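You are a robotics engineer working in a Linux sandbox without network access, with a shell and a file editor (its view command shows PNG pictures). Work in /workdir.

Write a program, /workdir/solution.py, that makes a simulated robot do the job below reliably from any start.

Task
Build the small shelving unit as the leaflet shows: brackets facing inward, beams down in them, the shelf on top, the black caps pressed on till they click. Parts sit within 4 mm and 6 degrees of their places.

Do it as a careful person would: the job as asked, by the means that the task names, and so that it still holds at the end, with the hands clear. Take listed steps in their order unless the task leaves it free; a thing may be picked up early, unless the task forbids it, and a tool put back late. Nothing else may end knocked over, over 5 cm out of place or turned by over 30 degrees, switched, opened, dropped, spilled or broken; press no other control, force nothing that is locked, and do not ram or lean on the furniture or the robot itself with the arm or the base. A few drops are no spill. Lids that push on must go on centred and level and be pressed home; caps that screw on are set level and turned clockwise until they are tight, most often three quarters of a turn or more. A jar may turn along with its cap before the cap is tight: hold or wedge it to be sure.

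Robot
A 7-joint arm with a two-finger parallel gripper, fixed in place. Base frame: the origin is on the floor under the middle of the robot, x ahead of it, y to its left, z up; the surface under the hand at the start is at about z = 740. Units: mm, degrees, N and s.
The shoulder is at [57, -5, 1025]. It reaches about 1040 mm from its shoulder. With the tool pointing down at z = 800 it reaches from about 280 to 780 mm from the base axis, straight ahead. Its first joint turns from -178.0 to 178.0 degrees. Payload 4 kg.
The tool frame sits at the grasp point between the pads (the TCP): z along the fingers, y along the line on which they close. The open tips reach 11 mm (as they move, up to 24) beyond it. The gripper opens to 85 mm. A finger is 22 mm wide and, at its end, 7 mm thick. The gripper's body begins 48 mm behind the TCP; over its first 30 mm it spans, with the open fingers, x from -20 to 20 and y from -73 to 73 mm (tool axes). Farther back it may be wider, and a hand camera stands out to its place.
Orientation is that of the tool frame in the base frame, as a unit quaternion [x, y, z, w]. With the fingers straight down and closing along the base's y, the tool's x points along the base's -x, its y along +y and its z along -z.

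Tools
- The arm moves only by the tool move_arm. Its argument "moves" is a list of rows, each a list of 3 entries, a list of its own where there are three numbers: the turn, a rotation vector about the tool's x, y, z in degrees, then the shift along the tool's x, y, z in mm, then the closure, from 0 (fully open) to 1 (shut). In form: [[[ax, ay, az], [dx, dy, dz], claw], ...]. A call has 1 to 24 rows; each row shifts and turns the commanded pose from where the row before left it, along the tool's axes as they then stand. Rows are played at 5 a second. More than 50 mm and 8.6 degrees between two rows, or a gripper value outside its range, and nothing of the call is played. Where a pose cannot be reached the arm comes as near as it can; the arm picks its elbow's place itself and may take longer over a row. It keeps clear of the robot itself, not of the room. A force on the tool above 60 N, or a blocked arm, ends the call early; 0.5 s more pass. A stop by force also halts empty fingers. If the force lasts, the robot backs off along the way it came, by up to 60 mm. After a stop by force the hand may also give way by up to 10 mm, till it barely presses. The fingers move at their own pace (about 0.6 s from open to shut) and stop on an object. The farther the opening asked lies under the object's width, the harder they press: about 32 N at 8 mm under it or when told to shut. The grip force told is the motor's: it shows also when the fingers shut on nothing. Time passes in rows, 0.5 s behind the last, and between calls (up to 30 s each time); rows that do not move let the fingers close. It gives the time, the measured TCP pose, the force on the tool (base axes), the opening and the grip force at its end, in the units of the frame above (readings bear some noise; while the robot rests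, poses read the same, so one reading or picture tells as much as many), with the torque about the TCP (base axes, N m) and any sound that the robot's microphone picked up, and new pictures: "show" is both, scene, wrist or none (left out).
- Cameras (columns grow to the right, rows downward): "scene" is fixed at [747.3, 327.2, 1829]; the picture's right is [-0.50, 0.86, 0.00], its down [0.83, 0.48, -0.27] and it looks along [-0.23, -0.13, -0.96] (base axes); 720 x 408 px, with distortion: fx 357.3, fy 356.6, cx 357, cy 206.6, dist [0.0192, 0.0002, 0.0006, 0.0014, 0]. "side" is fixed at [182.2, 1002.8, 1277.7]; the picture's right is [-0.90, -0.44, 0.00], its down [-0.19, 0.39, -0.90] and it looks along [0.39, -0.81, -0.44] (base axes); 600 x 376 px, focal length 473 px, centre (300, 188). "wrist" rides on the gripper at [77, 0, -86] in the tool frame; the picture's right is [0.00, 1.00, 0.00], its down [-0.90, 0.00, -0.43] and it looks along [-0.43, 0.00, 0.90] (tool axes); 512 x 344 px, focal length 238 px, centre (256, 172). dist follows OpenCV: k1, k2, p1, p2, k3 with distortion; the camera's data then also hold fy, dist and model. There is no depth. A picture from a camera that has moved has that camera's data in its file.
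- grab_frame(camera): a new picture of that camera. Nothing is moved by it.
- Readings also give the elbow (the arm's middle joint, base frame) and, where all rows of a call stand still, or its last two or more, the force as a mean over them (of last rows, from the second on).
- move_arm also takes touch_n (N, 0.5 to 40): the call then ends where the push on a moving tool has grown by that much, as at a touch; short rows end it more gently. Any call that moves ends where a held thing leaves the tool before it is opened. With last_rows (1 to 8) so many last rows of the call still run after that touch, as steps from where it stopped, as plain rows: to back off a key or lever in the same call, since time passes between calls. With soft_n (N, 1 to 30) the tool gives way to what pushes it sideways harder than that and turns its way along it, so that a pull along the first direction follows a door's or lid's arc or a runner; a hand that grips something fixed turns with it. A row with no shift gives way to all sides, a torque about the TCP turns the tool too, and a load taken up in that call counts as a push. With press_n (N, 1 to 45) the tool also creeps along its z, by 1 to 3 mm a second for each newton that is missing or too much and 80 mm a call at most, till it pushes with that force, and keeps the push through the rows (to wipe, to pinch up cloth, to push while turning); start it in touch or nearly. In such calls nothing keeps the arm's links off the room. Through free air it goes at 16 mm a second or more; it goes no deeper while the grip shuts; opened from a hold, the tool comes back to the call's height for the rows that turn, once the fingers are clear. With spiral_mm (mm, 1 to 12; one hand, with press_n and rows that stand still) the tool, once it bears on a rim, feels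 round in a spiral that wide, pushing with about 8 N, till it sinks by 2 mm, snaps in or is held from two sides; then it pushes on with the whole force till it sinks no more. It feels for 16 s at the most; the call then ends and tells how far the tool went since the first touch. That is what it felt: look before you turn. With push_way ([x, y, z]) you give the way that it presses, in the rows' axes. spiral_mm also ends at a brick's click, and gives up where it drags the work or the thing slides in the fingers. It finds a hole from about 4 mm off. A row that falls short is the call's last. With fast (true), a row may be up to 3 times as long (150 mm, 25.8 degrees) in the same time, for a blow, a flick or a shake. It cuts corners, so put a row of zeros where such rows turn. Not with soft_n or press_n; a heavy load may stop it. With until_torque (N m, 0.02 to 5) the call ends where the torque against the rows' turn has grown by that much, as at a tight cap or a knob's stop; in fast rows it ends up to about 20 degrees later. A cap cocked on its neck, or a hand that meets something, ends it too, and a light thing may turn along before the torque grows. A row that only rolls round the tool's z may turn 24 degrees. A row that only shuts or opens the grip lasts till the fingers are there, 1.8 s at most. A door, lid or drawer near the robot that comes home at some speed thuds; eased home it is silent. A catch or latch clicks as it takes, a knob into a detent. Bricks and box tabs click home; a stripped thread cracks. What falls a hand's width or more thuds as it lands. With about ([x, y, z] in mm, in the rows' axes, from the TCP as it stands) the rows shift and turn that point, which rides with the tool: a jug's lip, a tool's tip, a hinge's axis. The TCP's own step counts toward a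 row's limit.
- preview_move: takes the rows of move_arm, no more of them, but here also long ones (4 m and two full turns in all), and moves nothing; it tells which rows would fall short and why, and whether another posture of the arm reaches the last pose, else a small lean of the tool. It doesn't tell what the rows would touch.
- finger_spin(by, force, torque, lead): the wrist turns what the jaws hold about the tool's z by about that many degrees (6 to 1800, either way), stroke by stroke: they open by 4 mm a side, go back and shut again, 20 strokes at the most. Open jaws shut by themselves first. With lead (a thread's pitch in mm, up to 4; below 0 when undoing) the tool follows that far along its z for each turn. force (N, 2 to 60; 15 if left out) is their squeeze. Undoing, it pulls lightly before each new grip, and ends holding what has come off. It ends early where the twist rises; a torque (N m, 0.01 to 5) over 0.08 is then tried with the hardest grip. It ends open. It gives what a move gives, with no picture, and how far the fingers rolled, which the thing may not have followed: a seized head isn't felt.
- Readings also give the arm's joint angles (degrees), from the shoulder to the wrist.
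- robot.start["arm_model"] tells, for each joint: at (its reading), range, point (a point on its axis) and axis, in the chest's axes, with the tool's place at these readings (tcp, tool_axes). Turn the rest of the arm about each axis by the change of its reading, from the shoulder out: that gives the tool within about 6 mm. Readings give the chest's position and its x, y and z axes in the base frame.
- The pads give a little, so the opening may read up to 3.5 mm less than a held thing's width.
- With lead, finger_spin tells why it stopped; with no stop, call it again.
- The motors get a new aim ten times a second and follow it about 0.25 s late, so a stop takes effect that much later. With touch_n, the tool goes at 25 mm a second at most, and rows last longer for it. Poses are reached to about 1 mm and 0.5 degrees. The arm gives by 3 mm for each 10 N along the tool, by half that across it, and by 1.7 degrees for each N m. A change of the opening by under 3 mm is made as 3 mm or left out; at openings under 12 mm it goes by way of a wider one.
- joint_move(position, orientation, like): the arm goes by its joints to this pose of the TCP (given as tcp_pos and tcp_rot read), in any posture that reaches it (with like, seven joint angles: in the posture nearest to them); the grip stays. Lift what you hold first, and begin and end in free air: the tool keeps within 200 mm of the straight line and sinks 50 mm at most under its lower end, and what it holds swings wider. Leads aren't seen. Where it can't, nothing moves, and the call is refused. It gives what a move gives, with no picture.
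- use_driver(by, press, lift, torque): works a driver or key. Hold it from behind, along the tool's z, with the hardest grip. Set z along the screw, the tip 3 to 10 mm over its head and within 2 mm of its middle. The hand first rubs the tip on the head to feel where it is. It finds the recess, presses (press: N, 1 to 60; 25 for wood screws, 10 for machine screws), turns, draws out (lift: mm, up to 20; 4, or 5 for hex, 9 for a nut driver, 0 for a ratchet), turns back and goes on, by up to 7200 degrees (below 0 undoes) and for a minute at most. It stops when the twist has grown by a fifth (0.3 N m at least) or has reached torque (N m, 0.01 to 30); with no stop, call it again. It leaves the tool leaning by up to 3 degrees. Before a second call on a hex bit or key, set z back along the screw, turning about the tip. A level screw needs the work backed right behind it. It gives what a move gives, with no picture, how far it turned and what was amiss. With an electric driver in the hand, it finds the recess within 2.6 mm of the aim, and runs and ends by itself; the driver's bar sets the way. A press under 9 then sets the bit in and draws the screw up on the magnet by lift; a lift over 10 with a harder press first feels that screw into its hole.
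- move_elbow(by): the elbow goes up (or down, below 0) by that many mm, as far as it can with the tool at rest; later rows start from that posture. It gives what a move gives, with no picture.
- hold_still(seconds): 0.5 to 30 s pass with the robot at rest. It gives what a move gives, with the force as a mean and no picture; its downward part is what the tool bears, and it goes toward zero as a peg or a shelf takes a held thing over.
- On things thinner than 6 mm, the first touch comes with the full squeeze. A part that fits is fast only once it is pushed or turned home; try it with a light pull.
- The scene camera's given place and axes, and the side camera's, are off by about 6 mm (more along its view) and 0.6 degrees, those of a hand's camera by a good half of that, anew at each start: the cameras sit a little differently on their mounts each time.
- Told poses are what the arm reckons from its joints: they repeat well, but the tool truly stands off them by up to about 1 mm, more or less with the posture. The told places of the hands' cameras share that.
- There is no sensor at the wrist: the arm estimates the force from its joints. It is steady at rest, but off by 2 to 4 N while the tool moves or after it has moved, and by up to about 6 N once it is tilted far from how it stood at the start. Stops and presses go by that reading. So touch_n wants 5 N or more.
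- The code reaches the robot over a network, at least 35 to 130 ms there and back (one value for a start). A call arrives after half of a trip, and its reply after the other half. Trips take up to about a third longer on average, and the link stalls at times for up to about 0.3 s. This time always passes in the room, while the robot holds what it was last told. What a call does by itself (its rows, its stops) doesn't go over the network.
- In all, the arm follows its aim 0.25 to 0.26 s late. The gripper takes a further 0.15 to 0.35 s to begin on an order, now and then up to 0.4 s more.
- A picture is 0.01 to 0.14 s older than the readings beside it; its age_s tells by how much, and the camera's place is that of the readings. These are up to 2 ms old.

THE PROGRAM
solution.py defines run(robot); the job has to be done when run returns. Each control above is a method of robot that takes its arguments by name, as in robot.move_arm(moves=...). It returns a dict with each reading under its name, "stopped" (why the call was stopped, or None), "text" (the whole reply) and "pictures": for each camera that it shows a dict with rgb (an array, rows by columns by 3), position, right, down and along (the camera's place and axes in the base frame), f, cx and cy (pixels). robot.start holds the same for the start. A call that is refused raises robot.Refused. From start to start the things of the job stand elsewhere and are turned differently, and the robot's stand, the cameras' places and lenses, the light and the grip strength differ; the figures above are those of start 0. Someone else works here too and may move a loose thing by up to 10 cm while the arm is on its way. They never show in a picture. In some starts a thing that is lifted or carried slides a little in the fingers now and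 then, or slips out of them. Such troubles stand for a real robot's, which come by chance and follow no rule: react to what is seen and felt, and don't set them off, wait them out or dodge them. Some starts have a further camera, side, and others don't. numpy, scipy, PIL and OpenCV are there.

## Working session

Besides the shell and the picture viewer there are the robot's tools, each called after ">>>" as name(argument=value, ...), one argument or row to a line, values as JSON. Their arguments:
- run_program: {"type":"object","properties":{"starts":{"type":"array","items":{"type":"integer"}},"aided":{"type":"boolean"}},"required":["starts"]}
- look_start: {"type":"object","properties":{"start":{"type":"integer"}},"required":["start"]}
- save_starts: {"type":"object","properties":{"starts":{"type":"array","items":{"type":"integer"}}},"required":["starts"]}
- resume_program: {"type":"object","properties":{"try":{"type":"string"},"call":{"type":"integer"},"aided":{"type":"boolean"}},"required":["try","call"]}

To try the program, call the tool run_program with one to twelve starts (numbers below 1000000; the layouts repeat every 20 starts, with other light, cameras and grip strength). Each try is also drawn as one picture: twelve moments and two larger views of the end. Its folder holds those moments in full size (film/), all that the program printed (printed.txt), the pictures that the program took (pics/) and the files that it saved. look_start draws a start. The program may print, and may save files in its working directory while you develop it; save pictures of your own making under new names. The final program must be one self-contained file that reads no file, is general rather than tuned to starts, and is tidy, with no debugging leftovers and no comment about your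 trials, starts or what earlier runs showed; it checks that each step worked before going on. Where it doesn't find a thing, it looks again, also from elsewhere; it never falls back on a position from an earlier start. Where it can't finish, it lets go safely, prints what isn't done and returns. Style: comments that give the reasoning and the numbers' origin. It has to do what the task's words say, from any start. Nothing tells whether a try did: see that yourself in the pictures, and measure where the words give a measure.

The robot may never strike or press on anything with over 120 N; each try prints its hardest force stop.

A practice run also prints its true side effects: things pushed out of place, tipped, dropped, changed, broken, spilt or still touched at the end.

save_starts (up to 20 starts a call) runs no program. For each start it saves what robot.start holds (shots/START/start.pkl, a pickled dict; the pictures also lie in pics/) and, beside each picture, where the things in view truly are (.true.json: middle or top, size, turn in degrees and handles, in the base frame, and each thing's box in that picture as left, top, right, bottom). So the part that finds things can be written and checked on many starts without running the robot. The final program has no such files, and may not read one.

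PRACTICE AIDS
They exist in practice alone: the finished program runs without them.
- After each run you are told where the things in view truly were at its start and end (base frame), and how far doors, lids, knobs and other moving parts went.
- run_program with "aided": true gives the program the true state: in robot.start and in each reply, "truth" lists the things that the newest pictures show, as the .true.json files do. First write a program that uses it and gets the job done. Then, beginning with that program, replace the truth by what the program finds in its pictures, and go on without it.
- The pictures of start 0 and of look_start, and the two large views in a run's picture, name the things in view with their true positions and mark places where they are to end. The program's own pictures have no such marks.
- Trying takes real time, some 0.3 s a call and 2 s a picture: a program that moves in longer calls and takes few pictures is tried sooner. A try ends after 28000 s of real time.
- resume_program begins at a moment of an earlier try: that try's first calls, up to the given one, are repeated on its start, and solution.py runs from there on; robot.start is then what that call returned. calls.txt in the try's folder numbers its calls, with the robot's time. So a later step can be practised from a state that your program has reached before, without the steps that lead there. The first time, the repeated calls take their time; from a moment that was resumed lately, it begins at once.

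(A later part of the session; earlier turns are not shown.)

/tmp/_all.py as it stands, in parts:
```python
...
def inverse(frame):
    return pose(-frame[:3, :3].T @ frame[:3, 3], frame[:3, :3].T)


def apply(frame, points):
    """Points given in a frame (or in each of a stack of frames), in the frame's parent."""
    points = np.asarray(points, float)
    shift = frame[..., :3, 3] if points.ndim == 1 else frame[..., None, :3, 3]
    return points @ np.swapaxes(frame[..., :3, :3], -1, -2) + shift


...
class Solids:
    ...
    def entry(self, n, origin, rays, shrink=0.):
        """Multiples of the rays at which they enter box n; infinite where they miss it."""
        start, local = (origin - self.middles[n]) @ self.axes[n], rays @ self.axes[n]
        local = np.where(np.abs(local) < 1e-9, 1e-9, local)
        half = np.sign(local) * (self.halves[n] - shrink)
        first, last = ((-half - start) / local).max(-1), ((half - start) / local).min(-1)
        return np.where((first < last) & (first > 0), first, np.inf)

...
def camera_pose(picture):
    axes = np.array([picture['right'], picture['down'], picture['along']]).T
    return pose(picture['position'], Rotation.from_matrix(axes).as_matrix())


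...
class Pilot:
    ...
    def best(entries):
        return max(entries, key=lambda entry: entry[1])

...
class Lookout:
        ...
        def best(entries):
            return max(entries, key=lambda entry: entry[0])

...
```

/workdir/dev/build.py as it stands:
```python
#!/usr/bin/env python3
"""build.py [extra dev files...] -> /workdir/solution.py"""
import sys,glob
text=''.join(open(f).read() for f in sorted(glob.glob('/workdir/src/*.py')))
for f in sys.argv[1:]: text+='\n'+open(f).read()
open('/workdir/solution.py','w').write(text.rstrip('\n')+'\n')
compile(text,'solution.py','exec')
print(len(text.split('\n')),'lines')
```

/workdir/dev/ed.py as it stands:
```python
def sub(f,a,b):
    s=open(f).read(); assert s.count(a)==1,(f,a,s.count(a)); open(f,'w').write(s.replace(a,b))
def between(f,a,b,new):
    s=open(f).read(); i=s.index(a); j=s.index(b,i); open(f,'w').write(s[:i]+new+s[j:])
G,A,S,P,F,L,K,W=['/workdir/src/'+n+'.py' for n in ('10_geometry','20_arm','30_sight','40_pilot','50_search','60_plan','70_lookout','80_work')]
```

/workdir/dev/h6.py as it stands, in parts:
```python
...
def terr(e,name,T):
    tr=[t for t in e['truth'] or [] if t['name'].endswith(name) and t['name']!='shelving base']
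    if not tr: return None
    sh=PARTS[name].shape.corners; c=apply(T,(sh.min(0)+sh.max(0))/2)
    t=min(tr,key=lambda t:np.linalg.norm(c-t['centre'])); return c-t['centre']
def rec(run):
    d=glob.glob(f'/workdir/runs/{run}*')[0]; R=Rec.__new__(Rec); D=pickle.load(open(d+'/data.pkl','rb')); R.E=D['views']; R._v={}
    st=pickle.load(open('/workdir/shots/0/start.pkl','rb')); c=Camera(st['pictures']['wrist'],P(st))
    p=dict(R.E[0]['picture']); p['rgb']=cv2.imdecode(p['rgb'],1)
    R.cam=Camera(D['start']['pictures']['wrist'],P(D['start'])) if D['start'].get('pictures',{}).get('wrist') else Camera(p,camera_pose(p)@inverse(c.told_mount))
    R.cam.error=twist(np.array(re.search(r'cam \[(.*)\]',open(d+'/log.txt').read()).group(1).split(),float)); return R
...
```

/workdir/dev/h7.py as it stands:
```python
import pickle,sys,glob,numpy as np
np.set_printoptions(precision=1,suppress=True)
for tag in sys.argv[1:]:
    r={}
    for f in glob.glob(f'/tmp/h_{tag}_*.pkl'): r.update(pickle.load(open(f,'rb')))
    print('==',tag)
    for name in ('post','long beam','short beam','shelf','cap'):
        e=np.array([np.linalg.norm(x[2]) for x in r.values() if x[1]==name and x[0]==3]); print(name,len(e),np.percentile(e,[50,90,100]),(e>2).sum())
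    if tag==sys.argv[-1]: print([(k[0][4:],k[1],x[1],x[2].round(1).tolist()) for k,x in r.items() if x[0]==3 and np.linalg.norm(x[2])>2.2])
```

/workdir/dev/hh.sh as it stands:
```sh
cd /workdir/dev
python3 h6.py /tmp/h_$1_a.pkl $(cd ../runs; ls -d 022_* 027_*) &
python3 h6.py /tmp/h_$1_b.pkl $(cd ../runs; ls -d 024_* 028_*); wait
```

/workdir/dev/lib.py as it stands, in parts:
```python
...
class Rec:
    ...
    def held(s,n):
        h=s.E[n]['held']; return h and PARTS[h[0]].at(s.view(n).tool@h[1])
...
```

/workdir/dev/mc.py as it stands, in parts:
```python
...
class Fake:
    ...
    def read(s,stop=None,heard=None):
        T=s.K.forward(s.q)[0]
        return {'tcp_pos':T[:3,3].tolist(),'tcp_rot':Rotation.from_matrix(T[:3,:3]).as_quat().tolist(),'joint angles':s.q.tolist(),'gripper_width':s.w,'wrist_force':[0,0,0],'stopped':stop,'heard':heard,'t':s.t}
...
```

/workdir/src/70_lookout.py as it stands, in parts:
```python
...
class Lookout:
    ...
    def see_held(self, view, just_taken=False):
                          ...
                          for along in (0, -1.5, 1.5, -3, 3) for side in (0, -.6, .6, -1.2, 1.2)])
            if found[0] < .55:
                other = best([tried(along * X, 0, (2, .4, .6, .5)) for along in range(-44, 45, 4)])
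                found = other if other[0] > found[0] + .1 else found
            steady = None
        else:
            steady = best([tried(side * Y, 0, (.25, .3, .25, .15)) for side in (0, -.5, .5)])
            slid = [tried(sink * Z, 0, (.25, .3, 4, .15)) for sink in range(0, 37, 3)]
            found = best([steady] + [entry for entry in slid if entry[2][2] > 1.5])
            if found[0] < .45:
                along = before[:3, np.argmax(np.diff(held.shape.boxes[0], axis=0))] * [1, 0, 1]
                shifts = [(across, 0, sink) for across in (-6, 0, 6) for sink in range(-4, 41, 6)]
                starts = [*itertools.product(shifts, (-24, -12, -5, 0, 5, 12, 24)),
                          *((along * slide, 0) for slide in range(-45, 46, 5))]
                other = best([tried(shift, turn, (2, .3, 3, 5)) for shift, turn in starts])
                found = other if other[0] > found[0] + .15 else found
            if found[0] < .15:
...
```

View /workdir/v/a.png

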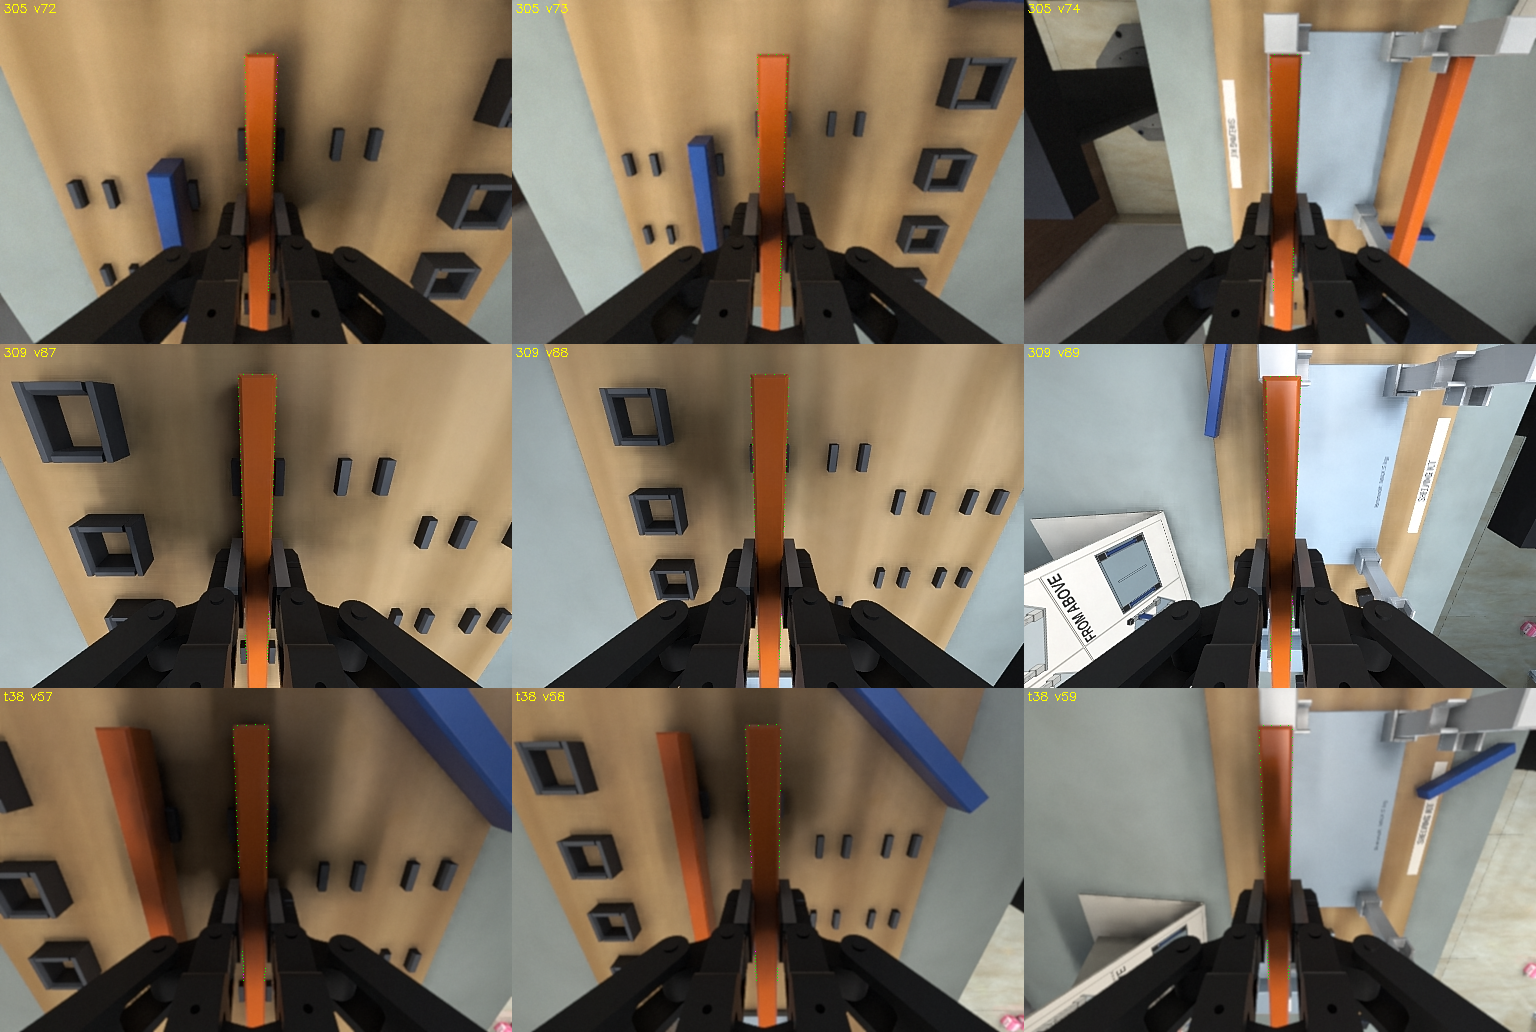

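```bash
cd /workdir/dev; grep -n "HOVER\b.*=\|^ENTRIES\|^APPROACH\|^LIFT" ../src/*.py | head; grep -n "way_in" ../src/*.py; cat > h9.py <<'E'
import sys
args=sys.argv[1:]; sys.argv=['h6.py','/tmp/x.pkl']
exec(open('h6.py').read())
for d in sorted(glob.glob('/workdir/runs/02[1-4]_*/data.pkl')):
    R=rec(d.split('/')[-2]); seq=[]
    for n,e in enumerate(R.E+[{'held':None}]):
        if e['held'] and e['held'][0]=='long beam':
            tool=camera_pose(e['picture'])@inverse(R.cam.told_mount)
            T=tool@e['held'][1]; er=terr(e,'long beam',T)
            if er is not None: seq.append((apply(inverse(tool),T[:3,3]-er)[2],e['held'][1][2,3]))
        elif seq:
            s=np.array(seq); print(d.split('/')[-2],'true',(s[:,0]-s[0,0]).round(1),'believed(prev)',(s[:,1]-s[0,1]).round(1)); seq=[]
E
python3 h9.py; grep -h "Trying anew" ../runs/02[1-4]*/printed.txt | sort | uniq -c | sort -rn
```

```text
../src/60_plan.py:33:ENTRIES = {'post': SOCKET_TOP - PLATE_THICKNESS, 'long beam': _OVER_BRACKET, 'short beam': _OVER_BRACKET,
../src/60_plan.py:35:HOVER = 20.  # over the entry or the ground, for the last look
../src/60_plan.py:36:APPROACH = 55.  # along the fingers, before a grip and after letting go
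../src/60_plan.py:37:LIFT = 40.
../src/80_work.py:11:def way_in(name):
../src/80_work.py:149:        for _ in range(1 if way_in(part.name) else 5):
../src/80_work.py:152:            steps = [pose((ENTRIES[part.name] + 12) * Z)] + way_in(part.name)
021_start20 true [0.  0.1 0.5] believed(prev) [0.  0.1 0.1]
021_start20 true [ 0.  -0.3 -0.2 -0.4 -0.4] believed(prev) [0.  0.1 0.1 0.1 0.1]
021_start20 true [ 0.  -0.5 -0.2 -0. ] believed(prev) [ 0. -0.  0.  0.]
021_start35 true [ 0.  -0.3 -0.3 -0.1  0.3] believed(prev) [0.  0.1 1.6 3.9 3.9]
021_start35 true [ 0.   0.   0.1 -0.1] believed(prev) [0.  0.  2.5 2.5]
021_start36 true [ 0.  -0.2  0.3 -0.1  0.2] believed(prev) [ 0.  -0.1 -0.1  2.2  2.2]
021_start36 true [ 0.  -0.3 -0.8 -0.8 -0.1] believed(prev) [ 0.  -0.1 -0.1  2.1  2.1]
021_start38 true [ 0.  -0.2 -0.3 -0.5  0. ] believed(prev) [ 0.  -0.1 -0.  -0.  -0. ]
021_start38 true [ 0.   0.  -0.1  0.6 -1.7  1.1] believed(prev) [ 0.  -0.1 -0.1  2.8  2.8  3.7]
021_start38 true [ 0.   0.2  0.5 -0.3 -0.6 -0.7 -0.6] believed(prev) [ 0.  -0.  -0.   4.6  4.6  6.6 10.6]
021_start38 true [ 0.  -0.6  0.3 -0.4  0.1  0. ] believed(prev) [ 0.  -0.  -0.   2.9  2.9  2.9]
022_start33 true [ 0.  -0.3  0.3  0.2 -0.2] believed(prev) [ 0.  -0.1 -0.1  1.5  1.5]
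022_start33 true [ 0.  -0.2 -0.4  0.1  0.1 -0.3  0.1] believed(prev) [ 0.  -0.  -0.  -0.   1.8  1.8  1.8]
022_start34 true [0.  0.1] believed(prev) [ 0.  -0.1]
022_start34 true [ 0.  -0.1  0.6  0.1] believed(prev) [ 0.  -0.2 -0.2 -0.2]
022_start34 true [ 0.  -0.6 -1.1 -1.8] believed(prev) [0.  0.1 0.1 0.1]
022_start34 true [ 0.   0.1 -0.6 -0.5] believed(prev) [ 0.  -2.5 -2.5 -2.5]
022_start34 true [ 0.  -0.6 -0.3  0.1  0.2] believed(prev) [ 0. -0. -0.  2.  2.]
022_start38 true [ 0.   0.1  0.3 -0.7  0.2] believed(prev) [ 0.  -0.1 -0.1  4.9  5. ]
022_start38 true [ 0.  -0.   2.2  1.5  1.4] believed(prev) [ 0.  -0.1 -0.1  6.   6. ]
022_start39 true [ 0.  -0.4  0.1  0.1] believed(prev) [ 0.  -0.1 -0.1 -0.1]
022_start39 true [ 0.  -0.2 -0.1 -0.3 -0.6 -0.1] believed(prev) [ 0.  -0.1 -0.1 -0.1  2.5  2.5]
022_start42 true [ 0.   0.2 -0.6  0.   0.1] believed(prev) [ 0.  -0.1 -0.1  1.5  1.5]
022_start42 true [ 0.   0.4 -0.   0.4] believed(prev) [ 0.  -0.1 -0.1 -0.1]
022_start43 true [ 0.  -0.3  0.3  0.2 -0.1] believed(prev) [0.  0.1 1.6 1.6 1.6]
022_start43 true [0.  0.2 0.8 0.1] believed(prev) [ 0. -0. -0. -0.]
022_start49 true [ 0.  -0.   0.5  0.5] believed(prev) [0. 0. 0. 0.]
022_start49 true [ 0.  -0.3  0.1  0.2  0.1] believed(prev) [ 0.  -0.1 -0.1  3.1  3.1]
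022_start49 true [0.  0.3 0.3 0.2] believed(prev) [ 0.  -1.2 -1.2 -1.2]
022_start51 true [ 0.   0.6 -0.3  0.4 -0. ] believed(prev) [ 0.  -0.1 -0.   1.8  1.8]
022_start51 true [ 0.  -0.5  0.4  0.5 -0.1] believed(prev) [ 0.  -0.  -0.   2.2  2.2]
024_start303 true [ 0.  -0.1 -0.7 -0.4 -0.4] believed(prev) [ 0.  -0.1 -0.1  3.3  3.3]
024_start303 true [ 0.  -0.  -0.1 -0.2  0.1] believed(prev) [ 0.  -0.1 -0.1  1.5  1.5]
024_start304 true [ 0.   0.3  0.3 -0. ] believed(prev) [ 0. -0. -0. -0.]
024_start304 true [ 0.  -0.  -0.1 -0.5 -0.2] believed(prev) [ 0.  -0.1 -0.1  2.4  2.3]
024_start305 true [ 0.   0.3 -0.5  0.4 -0. ] believed(prev) [0.  0.1 0.1 1.6 1.6]
024_start305 true [ 0.  -0.  -0.1  0.2  0.2] believed(prev) [0.  0.  7.7 7.7 7.7]
024_start306 true [0.  0.4] believed(prev) [ 0.  -0.1]
024_start306 true [ 0.   0.3 -0.1 -0.2 -0.1] believed(prev) [ 0.  -0.1 -0.1 -0.1 -0.1]
024_start306 true [ 0.  -0.4 -0.6 -0.6] believed(prev) [0.  0.1 0.1 0.1]
024_start306 true [0.] believed(prev) [0.]
024_start306 true [0.  0.5 1.  0.7] believed(prev) [0.  0.6 0.6 0.6]
024_start306 true [ 0.   0.3 -0.2  0.5] believed(prev) [0.  1.2 1.2 1.1]
024_start308 true [ 0.   0.1 -0.2 -0.2  0.1] believed(prev) [ 0. -0. -0.  2.  2.]
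024_start308 true [ 0.  -0.2 -0.5 -0.1] believed(prev) [ 0.  -0.   1.8  1.8]
024_start309 true [0.  0.3 1.6 2.3] believed(prev) [0.  2.8 2.8 4.1]
024_start309 true [0.] believed(prev) [0.]
024_start309 true [ 0.  -0.1  2.1  2.6  2.2] believed(prev) [ 0.  -0.1 -0.1  7.5  7.5]
024_start309 true [ 0.  -0.4 -2.  -1.4 -1.7] believed(prev) [0.  1.4 1.5 1.4 1.4]
024_start320 true [ 0.  -0.5 -0.4] believed(prev) [0.  1.3 1.4]
024_start320 true [ 0.  -0.5] believed(prev) [ 0.  -0.7]
024_start320 true [ 0.   0.2  0.3 -0.3 -0.1] believed(prev) [ 0.  -0.1 -0.   2.   2. ]
024_start320 true [0.  0.4 1.9] believed(prev) [0.  0.1 0.1]
024_start320 true [ 0. -1.  0.] believed(prev) [ 0.  -1.1 -1.1]
024_start320 true [ 0.   0.4 -0.4  0.1] believed(prev) [0.  0.1 0.1 0.1]
024_start42 true [0. 0.] believed(prev) [ 0.  -0.1]
024_start42 true [ 0.  -0.2  2.9  2.7  2.4] believed(prev) [ 0.  -0.  -0.   1.9  1.9]
024_start42 true [ 0.  -0.6 -0. ] believed(prev) [ 0.  -0.1 -0.1]
024_start42 true [ 0.  -0.6 -0.8 -0.5] believed(prev) [0.  0.2 0.2 0.2]
     11 Trying anew: the arm fell short.
      7 Trying anew: the held thing left the tool.
      6 Trying anew: no cap was found.
      4 Trying anew: stopped in row 4: the held thing left the tool.
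      4 Trying anew: no free way.
      3 Trying anew: the post is not where it was.
      3 Trying anew: stopped in row 5: the held thing left the tool.
      2 Trying anew: the shelf does not go in.
      2 Trying anew: the long beam does not go in.
      2 Trying anew: the cap is not where it was.
      2 Trying anew: the cap has moved.
      2 Trying anew: stopped in row 8: the held thing left the tool.
      2 Trying anew: stopped in row 10: the held thing left the tool.
      1 Trying anew: the post has moved.
      1 Trying anew: the post does not go in.
      1 Trying anew: the long beam has moved.
      1 Trying anew: the fingers did not get hold of the long beam.
      1 Trying anew: the fingers did not get hold of the cap.
      1 Trying anew: the cap does not go in.
      1 Trying anew: stopped in row 9: the held thing left the tool.
      1 Trying anew: stopped in row 7: the held thing left the tool.
      1 Trying anew: stopped in row 6: the held thing left the tool.
      1 Trying anew: stopped in row 3: the held thing left the tool.
      1 Trying anew: stopped in row 1: the held thing left the tool.
      1 Trying anew: stopped in row 18: the held thing left the tool.
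      1 Trying anew: stopped in row 16: the held thing left the tool.
      1 Trying anew: stopped in row 15: the held thing left the tool.
      1 Trying anew: stopped in row 13: the held thing left the tool.
      1 Trying anew: stopped in row 12: the held thing left the tool.
```

```bash
cd /workdir/dev; python3 - <<'E'
from ed import *
sub(K,"found = best([steady] + [entry for entry in slid if entry[2][2] > 1.5])",
"found = best([steady] + [entry for entry in slid if entry[2][2] > 1.5 and entry[0] > steady[0] + float(os.environ['M'])])")
E
for m in .08 .15 .22; do M=$m bash hh.sh m$m; done; python3 h7.py n1 m.08 m.15 m.22
```

```text
== n1
post 65 [0.6 1.1 1.4] 0
long beam 44 [1.5 3.6 8.1] 15
short beam 45 [0.7 1.3 3.4] 2
shelf 18 [0.7 1.1 1.4] 0
cap 107 [1.  1.9 3.6] 9
== m.08
post 65 [0.6 1.1 1.4] 0
long beam 44 [0.8 2.7 4.8] 6
short beam 45 [0.7 1.3 3.1] 3
shelf 18 [0.7 1.1 1.4] 0
cap 107 [1.  1.8 3.5] 8
== m.15
post 65 [0.6 1.2 3.8] 1
long beam 44 [0.8 1.7 4.8] 4
short beam 45 [0.7 1.3 3.1] 3
shelf 18 [0.7 1.1 1.4] 0
cap 107 [1.  1.8 3.5] 8
== m.22
post 65 [0.6 1.2 3.8] 2
long beam 44 [0.8 1.7 2.9] 4
short beam 45 [0.7 1.4 3.1] 3
shelf 18 [0.7 1.1 1.4] 0
cap 107 [1.  1.8 3.5] 8
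[('start34', 115, 'long beam', [0.4, -1.4, 1.8]), ('start34', 145, 'short beam', [3.1, -0.2, -0.1]), ('start34', 178, 'cap', [0.7, -1.7, -2.0]), ('start34', 212, 'cap', [-0.5, 2.1, 1.1]), ('start38', 68, 'long beam', [-0.0, -0.0, 2.2]), ('start39', 28, 'post', [-0.8, -0.5, 3.7]), ('start42', 78, 'short beam', [-0.8, 0.6, 2.3]), ('start49', 144, 'cap', [-1.6, 0.9, -1.3]), ('start51', 126, 'cap', [0.6, 0.2, -2.3]), ('start51', 133, 'cap', [-1.7, -0.9, -1.4]), ('start304', 149, 'cap', [1.0, 1.1, -2.0]), ('start305', 114, 'short beam', [0.2, -0.0, 2.2]), ('start306', 36, 'post', [0.1, 0.1, 2.7]), ('start309', 89, 'long beam', [-0.4, 0.3, 2.4]), ('start42', 74, 'long beam', [0.0, 0.4, 2.9]), ('start303', 170, 'cap', [-1.6, 1.3, 2.9])]
```

```bash
cd /workdir/dev; python3 - <<'E'
from ed import *
sub(K,"            found = best([steady] + [entry for entry in slid if entry[2][2] > 1.5 and entry[0] > steady[0] + float(os.environ['M'])])",
"""            # Only its width tells how deep a long beam sits, and its chamfers can make it look narrower.
            doubt = .22 if held.name == 'long beam' else 0
            found = best([steady] + [entry for entry in slid if entry[2][2] > 1.5 and entry[0] > steady[0] + doubt])""")
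E
bash hh.sh n2; python3 h7.py n1 n2; cd ..; awk 'length>120' src/*; cat src/50_search.py
```

```text
== n1
post 65 [0.6 1.1 1.4] 0
long beam 44 [1.5 3.6 8.1] 15
short beam 45 [0.7 1.3 3.4] 2
shelf 18 [0.7 1.1 1.4] 0
cap 107 [1.  1.9 3.6] 9
== n2
post 65 [0.6 1.1 1.4] 0
long beam 44 [0.8 1.7 2.9] 4
short beam 45 [0.7 1.3 3.4] 2
shelf 18 [0.7 1.1 1.4] 0
cap 107 [1.  1.9 3.6] 9
[('start34', 115, 'long beam', [0.4, -1.4, 1.8]), ('start34', 145, 'short beam', [3.1, -0.2, -0.1]), ('start34', 178, 'cap', [0.7, -1.7, -1.9]), ('start34', 212, 'cap', [-0.5, 2.1, 1.1]), ('start38', 68, 'long beam', [-0.0, -0.0, 2.2]), ('start49', 144, 'cap', [-1.6, 0.9, -1.3]), ('start51', 86, 'short beam', [-0.2, -0.8, -3.3]), ('start51', 126, 'cap', [0.6, 0.2, -2.3]), ('start51', 133, 'cap', [-1.7, -0.9, -1.4]), ('start304', 149, 'cap', [1.0, 1.1, -2.0]), ('start309', 89, 'long beam', [-0.4, 0.3, 2.4]), ('start42', 74, 'long beam', [0.0, 0.4, 2.9]), ('start303', 170, 'cap', [-1.6, 1.3, 2.9])]
# ---------------------------------------------------------------- finding the parts

CELL = 4.
POST_STANDS = [(x, y, POST_LENGTH / 2) for x, y in HOLDERS] \
    + [(x * SOCKET_X, y * SOCKET_Y, PLATE_THICKNESS + POST_LENGTH / 2) for x, y in CORNERS]


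def tinted_cells(part, views, bench):
    """Places over the table that have the part's tint in most views which show them, and are no known thing."""
    grid = bench.table.pose @ pose([-210, -630, -5], CELL * np.eye(3))
    columns, rows = np.meshgrid(np.arange(128, dtype=np.float32), np.arange(298, dtype=np.float32))
    votes, counts = np.zeros((2, 51, *rows.shape), np.float32)
    solids = Solids(bench.obstacles().things + [Thing('label', LABEL, bench.board.pose)])
    # Small things and the leaflet show all sorts of colours, so only large, plain faces count as background.
    plain = np.array([half[:2].min() > 50 and thing.tint != part.tint and thing not in bench.keep_out
                      for thing, half in zip(solids.owners, solids.halves)] + [False])
    wooden = np.array([thing is bench.board for thing in solids.owners] + [False])
    for view in views:
        camera, evidence = view.camera, view.tints[part.tint]
        if part.name == 'cap':  # a dark patch of over 45 px is a shadow
            evidence = cv2.morphologyEx(evidence, cv2.MORPH_TOPHAT, np.ones((45, 45)))
        depth, owner = view.render(solids)
        if part.name == 'post':  # only on the wood does its grey stand out
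            evidence = np.where(wooden[owner], evidence, view.tints['grey bar'])
        background = cv2.erode((plain[owner] & view.sight).astype(np.uint8), np.ones((3, 3)))
        maps = cv2.merge([evidence, background * np.minimum(depth, 1e4)])
        lens = np.c_[np.diag([camera.focal, camera.focal, 1])[:, :2], np.r_[camera.centre, 1]]
        projection = (lens @ (inverse(view.eye) @ grid)[:3]).astype(np.float32)
        for layer in range(len(votes)):
            plane = np.c_[projection[:, :2], projection[:, 3] + layer * projection[:, 2]]
            seen = cv2.warpPerspective(maps, plane, rows.shape[::-1], flags=cv2.WARP_INVERSE_MAP | cv2.INTER_NEAREST)
            distance = plane[2, 0] * columns + plane[2, 1] * rows + plane[2, 2]
            shown = (distance > 0) & (distance < seen[..., 1])
            votes[layer] += seen[..., 0] * shown
            counts[layer] += shown
    # The .8 keeps out what only one view shows, which tells nothing about depth.
    cells = apply(grid, np.argwhere(votes / (counts + .8) > .56)[:, ::-1])
    if part.name in ('cap', 'shelf') and len(cells):  # these stay close to what they lie on
        cells = cells[solids.clearance(cells[:, None], 0.) < 22]
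    return cells


def densest_bar(cells, length, radius):
    """Middle and direction of the bar of this size that holds the most cells, and which cells those are."""
    def inside(middle, direction):
        along = (cells - middle) @ direction
        return (abs(along) < length / 2 + CELL) & (((cells - middle) ** 2).sum(1) - along ** 2 < radius ** 2)

    ends = cells[np.random.default_rng(0).integers(len(cells), size=(3000, 2))]
    ends = ends[np.linalg.norm(ends[:, 0] - ends[:, 1], axis=1) < length][:150]
    members = max((inside(pair.mean(0), unit(pair[0] - pair[1])) for pair in ends), key=np.sum)
    for _ in range(4):
        middle = cells[members].mean(0)
        direction = np.linalg.svd(cells[members] - middle, full_matrices=False)[2][0]
        members = inside(middle, direction)
    return middle, direction, members


def densest_lump(cells):
    """The same for a cap.  Patches of shade hold more cells than it does, but have still more around them."""
    near, around = (KDTree(cells).query_ball_point(cells, radius, return_length=True) for radius in (17, 40))
    members = np.linalg.norm(cells - cells[np.argmax(near ** 2 / around)], axis=1) < 20
    return cells[members].mean(0), X, members


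def frame_along(direction):
    """Axes with x along the direction and y level."""
    side = unit(np.cross(Z, direction) + 1e-6 * Y)
    return np.c_[direction, side, np.cross(direction, side)]


def guesses(name, middle, direction):
    """Poses from which to start fitting a part that lies about there, its longest side about that way."""
    along = pose(middle, frame_along(direction))
    if name == 'cap':  # flat, tipped or on its side
        return [turned(yaw * Z, middle) @ turned(tip * X) @ turned(twirl * Z)
                for tip, yaws, twirls in ((0, (0, 30, 60), (0,)), (32, range(0, 360, 45), (0, 30, 60)),
                                          (90, range(0, 180, 30), (0,)))
                for yaw in yaws for twirl in twirls]
    if name == 'shelf':
        return [turned((heading(direction) + yaw) * Z, middle) for yaw in range(0, 180, 10)]
    if name == 'post':
        return [along @ turned(end * Y) @ turned(roll * Z) for end in (-90, 90) for roll in range(0, 360, 30)]
    return [along @ turned(roll * X, (0, side, 0)) for roll in (0, 90, -25, 25) for side in (-7, 0, 7)]


def headroom(part, at, others):
    """How far the part can sink from this pose; below 0 if it has sunk into something, by up to 10 mm.
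    It is taken 3 mm smaller all round, so that it does not catch on an edge that it merely lies next to."""
    points = apply(at, part.shape.skin) + part.shape.inward @ at[:3, :3].T * [1, 1, 0]
    return others.travel(points + 10 * Z, -Z) - 10


def landed(part, start, others):
    """The pose raised or lowered till the part touches what is under it, if that is near."""
    sink = headroom(part, start, others)
    return shifted(start, -sink * Z) if sink < 30 else start


def levelled(at):
    """The pose turned the shortest way till one of its axes is upright, and the angle of that turn."""
    axis = np.argmax(abs(at[2, :3]))
    face = np.sign(at[2, axis]) * at[:3, axis]
    return pose(at[:3, 3], spin(unit(np.cross(face, Z)) * lean(face)) @ at[:3, :3]), lean(face)


def tint_share(part, views, others):
    """How much of what the views show of the part has its tint."""
    points = apply(part.pose, part.shape.boxes[0].mean(0) + .6 * (part.shape.points - part.shape.boxes[0].mean(0)))
    values = [np.zeros(1)]
    for view in views:
        pixels = view.pixels(points)
        shown = view.camera.free(view.sight, pixels) & ~others.hide(view.eye[:3, 3], points)
        values.append(sample(view.tints[part.tint], pixels[None])[0][shown])
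    return np.concatenate(values).mean()


def best_fit(part, starts, views, others):
    """The best of the fits from these poses, and its score: its support, if it rests on something in its tint."""
    def scored(start, prior, reaches):
        fitted, share = fit(part.at(start), views, others, prior, reaches, resting=True)
        depths = others.contacts(apply(fitted.pose, part.shape.skin), 5.)[2]
        rests = share > .25 and len(depths) > 0 and depths.max() < 2
        return fitted, share * float(ramp(tint_share(fitted, views, others), .15, .45)) if rests else 0

    def attempt(start, reaches):
        free, score = scored(start, LOOSE, reaches)
        flat, tilt = levelled(free.pose)
        if tilt > 15 or score < .3:
            return free, score * .87
        # Lying flat is far likelier than nearly so, which is worth an eighth of the score.
        stays_flat = trust([20, 20, .1, .03, .03, 30], pose(axes=flat[:3, :3].T))
        return best([scored(landed(part, flat, others), stays_flat, FINE), (free, score * .87)])

    def best(entries):
        return max(entries, key=lambda entry: entry[1])

    found = best([attempt(landed(part, start, others), reaches) for start in starts for reaches in (FINE, WIDE)])
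    # A part fits nearly as well when slid along its long edges, so that is tried till it no longer helps.
    slides = [axis * share * size for axis, size in zip((X, Y, Z), np.diff(part.shape.boxes[0], axis=0)[0])
              if size > 100 for share in (-.14, -.06, .06, .14)]
    for _ in range(3):
        earlier, found = found, best([found] + [attempt(found[0].pose @ pose(slide), WIDE) for slide in slides])
        if found[1] < earlier[1] + .02:
            break
    return found


def find_parts(name, count, views, bench):
    """Adds up to `count` parts of this kind that the views show to the bench's loose parts.
    Parts mostly score over .55 and look-alikes under .5, so the search goes on while there is doubt."""
    part, scores = PARTS[name], {}
    cells = tinted_cells(part, views, bench)
    _, width, length = np.sort(np.diff(part.shape.boxes[0], axis=0)[0])
    for _ in range(count + 7):
        if len(cells) < 20 or sum(score > .55 for score in scores.values()) == count:
            break
        middle, direction, members = densest_lump(cells) if name == 'cap' \
            else densest_bar(cells, length, max(width / 2 + CELL, 13))
        solids = bench.solids()
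        showing = [view for view in views if view.camera.free(view.sight, view.pixels(middle))
                   and not solids.hide(view.eye[:3, 3], middle[None])[0]] or views
        nearest = sorted(showing, key=lambda view: np.linalg.norm(view.eye[:3, 3] - middle))[:4]
        starts = guesses(name, middle, direction)
        if name == 'post':  # it may have slipped into a holder or a socket, where no fit would get from the rim
            starts += [bench.board.pose @ turned(yaw * Z, stand) for stand in POST_STANDS for yaw in range(0, 360, 90)
                       if np.linalg.norm(apply(bench.board.pose, stand) - middle) < 35]
        found, score = best_fit(part, starts, nearest, solids)
        if score > .4:
            bench.loose.append(found)
            scores[found] = score
            members |= Solids([found]).clearance(cells[:, None], 0.) < 10
        cells = cells[~members]
    for surplus in sorted(scores, key=scores.get, reverse=True)[count:]:
        bench.forget(surplus)
```

```bash
cd /workdir; cp -r src src_bak23; python3 dev/build.py dev/rec.py && python3 -c "import ast;ast.parse(open('solution.py').read())" && grep -c "t_state\|t_drop" solution.py; cat dev/rec.py; du -sh runs; df -h /workdir | tail -1
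```

```text
2177 lines
0
# ---- dev recorder
import pickle,time,traceback,sys as _sys
_run=run
def run(robot):
    np.set_printoptions(precision=1,suppress=True,linewidth=200)
    out=open('log.txt','w'); views=[]; events=[]; state={'b':None,'truth':{}, 'calls':0}
    def L(*a): print('%6.1f #%d v%d'%(state['b'].arm.reading['t'] if state['b'] else 0,state['calls'],len(views)),*a,file=out); out.flush()
    def rel(T):
        b=state['b'].bench; T=inverse(b.base.pose)@T
        return '%s x%s z%s'%(T[:3,3].round(1),np.array2string(T[:3,0],precision=2),np.array2string(T[:3,2],precision=2))
    def wrap(cls,name,post):
        f=getattr(cls,name)
        def g(*a,**k):
            try: r=f(*a,**k)
            except Trouble as e:
                L('  !',name,e,*([state['b'].arm.joints,state['b'].arm.pose[:3,3],state['b'].arm.reading['text'][:200].replace('\n',' ')*(name=='follow')] if name in('follow','go') else [])); raise
            try: post(r,*a,**k)
            except Exception as e: L('logerr',name,repr(e))
            return r
        setattr(cls,name,g)
    def pre(cls,name,fn):
        f=getattr(cls,name)
        def g(*a,**k):
            fn(*a,**k); return f(*a,**k)
        setattr(cls,name,g)
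    class R:
        def __getattr__(s,n):
            f=getattr(robot,n)
            if n in('start','Refused'): return f
            def g(**k):
                try: r=f(**k); state['calls']+=1
                except robot.Refused as e:
                    L('    REFUSED',n,e,{a:np.round(b,2).tolist() for a,b in k.items() if a!='moves'},state['b'].arm.joints,state['b'].arm.pose[:3,3]); raise
                if n=='grab_frame' and k['camera']=='wrist':
                    p=dict(r['pictures']['wrist']); p['rgb']=cv2.imencode('.png',p['rgb'])[1]
                    b=state['b']; h=b.pilot.held
                    views.append(dict(picture=p,width=b.arm.width,truth=r.get('truth'),held=h and (h.name,h.pose.copy()),base=b.bench.base.pose,board=b.bench.board.pose,
                        loose=[(t.name,t.pose.copy()) for t in b.bench.loose],built={k:t.pose.copy() for k,t in b.bench.built.items()},caller=[fr.name for fr in traceback.extract_stack()[-9:-1] if fr.name!='g']))
                elif n!='grab_frame':
                    if r['stopped'] or r.get('heard'): L('    robot:',(r['stopped'] or '').split(';')[0][:70],r.get('heard'),'F',r['wrist_force'],'w',r['gripper_width'])
                return r
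            return g
    def truth_of(name,T):
        tr=views[-1]['truth'] if views else None
        tr=[t for t in tr or [] if t['name'].endswith(name) and t['name']!='shelving base']
        if not tr: return ''
        sh=PARTS[name].shape.corners; c=apply(T,(sh.min(0)+sh.max(0))/2)
        t=min(tr,key=lambda t:np.linalg.norm(c-t['centre'])); return '| err %s tilt %s yaw %s'%((c-t['centre']).round(1),t['tilt'],t['yaw'])
    last={}
    _bf=best_fit
    def bf(*a):
        r=_bf(*a); last['score']=r[1]; return r
    globals()['best_fit']=bf
    _fit=fit
    def ft(*a,**k):
        r=_fit(*a,**k); last.setdefault('fits',[]).append(r[1]); return r
    globals()['fit']=ft
    _ho=hollowness
    def ho(cap,side,view,others):
        r=_ho(cap,side,view,others)
        if r is not None: L('    hollow side %d (up %.1f): %.3f'%(side,side*cap.pose[2,2],r))
        return r
    globals()['hollowness']=ho
    def fits(): return np.array2string(np.array(last.pop('fits',[0])[-4:]),precision=2)
    def clear(*a,**k): last.pop('fits',None)
    pre(Builder,'build',lambda s: state.update(b=s))
    wrap(Lookout,'get_bearings',lambda r,s: L('base',s.bench.base.pose[:3,3],round(heading(s.bench.base.pose[:3,0]),2),'cam',np.array2string(difference(np.eye(4),s.pilot.camera.error),precision=2)))
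    wrap(Lookout,'_search',lambda r,s,*a: L('survey',[(t.name[:5],*apply(inverse(s.bench.base.pose),t.pose[:3,3]).round().astype(int).tolist()) for t in s.bench.loose],'missing',{n:s.missing(n) for n in PARTS if s.missing(n)}))
    pre(Builder,'handle',lambda s,p,afresh=False: L('==',p.name,'afresh' if afresh else ''))
    wrap(Lookout,'inspect',lambda r,s,p: L('  inspect',p.name,'%.2f'%last['score'],rel(p.pose),truth_of(p.name,p.pose)))
    wrap(Planner,'plan',lambda m,s,p,*a: L('  plan none') if not m else L('  plan',m.place,'lean %d>%d c%.1f open+%d/%d'%(lean(-(p.pose@m.grip)[:3,2]),lean(-(m.target@m.grip)[:3,2]),m.cost,m.opening-m.width,(m.release or 0)-m.width),'grip',m.grip[:3,3],'' if m.place else rel(m.target)))
    def conf(s,p,v): last['before']=p.pose; clear()
    pre(Lookout,'confirm',conf)
    wrap(Lookout,'confirm',lambda r,s,p,v: L('  confirm',difference(last['before'],p.pose),'last view',np.round(Edges(v[-1],p,2,s.bench.solids(p)).support().sum(1),0),truth_of(p.name,p.pose)))
    def sh(s,v,**k): last['before']=s.pilot.held.pose; last['grasp']=s.pilot.grasp; clear()
    pre(Lookout,'see_held',sh)
    def shp(r,s,v,**k):
        h=s.pilot.held; n=len(last['fits']); D=h.pose@inverse(last['before'])
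        L('  held %.2f%s moved'%(max(last['fits'][:3]),('/%.2f'%max(last['fits']))*bool(max(last['fits'])>max(last['fits'][:3])+.05)+'*'*(n>30)),np.r_[D[:3,3],spin_vector(D[:3,:3])],'w %.1f F'%s.pilot.arm.width,s.pilot.arm.force,truth_of(h.name,v.tool@h.pose))
    wrap(Lookout,'see_held',shp)
    pre(Lookout,'seat',clear)
    def seatp(r,s,place,v):
        h=s.pilot.held; 
        L('  seat',fits(),difference(s.bench.base.pose@PLACES[place],r)[[0,1,2,5]],'part',apply(inverse(r),(v.tool@h.pose)[:3,3]) if h else '')
    wrap(Lookout,'seat',seatp)
    wrap(Builder,'_press_home',lambda r,s,c,m: L('    pressed',s.arm.clicks-c,'F',s.arm.force,'z',s.arm.pose[2,3]))
    pre(Builder,'_press_home',lambda s,c,m: L('    press from z',s.arm.pose[2,3]))
    pre(Builder,'push',lambda s,p,m,v: L('  push',m.target[:3,3]-p.pose[:3,3]))
    wrap(Arm,'follow',lambda *a,**k:None); wrap(Pilot,'go',lambda *a,**k:None)
    pre(Builder,'_let_go',lambda s,o: L('  let go'))
    pre(Lookout,'check',clear)
    wrap(Lookout,'check',lambda r,s,place,v: L('  check' if r else '  ! step CHECK',place,fits(),r and truth_of(place[0],s.bench.built[place].pose)))
    wrap(Builder,'step',lambda *a:None); wrap(Builder,'free_hand',lambda *a:None)
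    pre(Lookout,'audit',lambda s,k: L('audit'))
    pre(Builder,'free_hand',lambda s: L('free hand'))
    if '_dev_setup' in globals(): _dev_setup(L,state,wrap,pre)
    try: _run(R())
    except Exception:
        L(traceback.format_exc()); print(traceback.format_exc()[-300:])
    finally:
        L('end cpu %.0f'%time.process_time())
        s={k:v for k,v in robot.start.items()}
        pickle.dump(dict(start=s,views=views),open('data.pkl','wb'))
5.1G	runs
/dev/vda        252G  6.7G   75G   9% /
```

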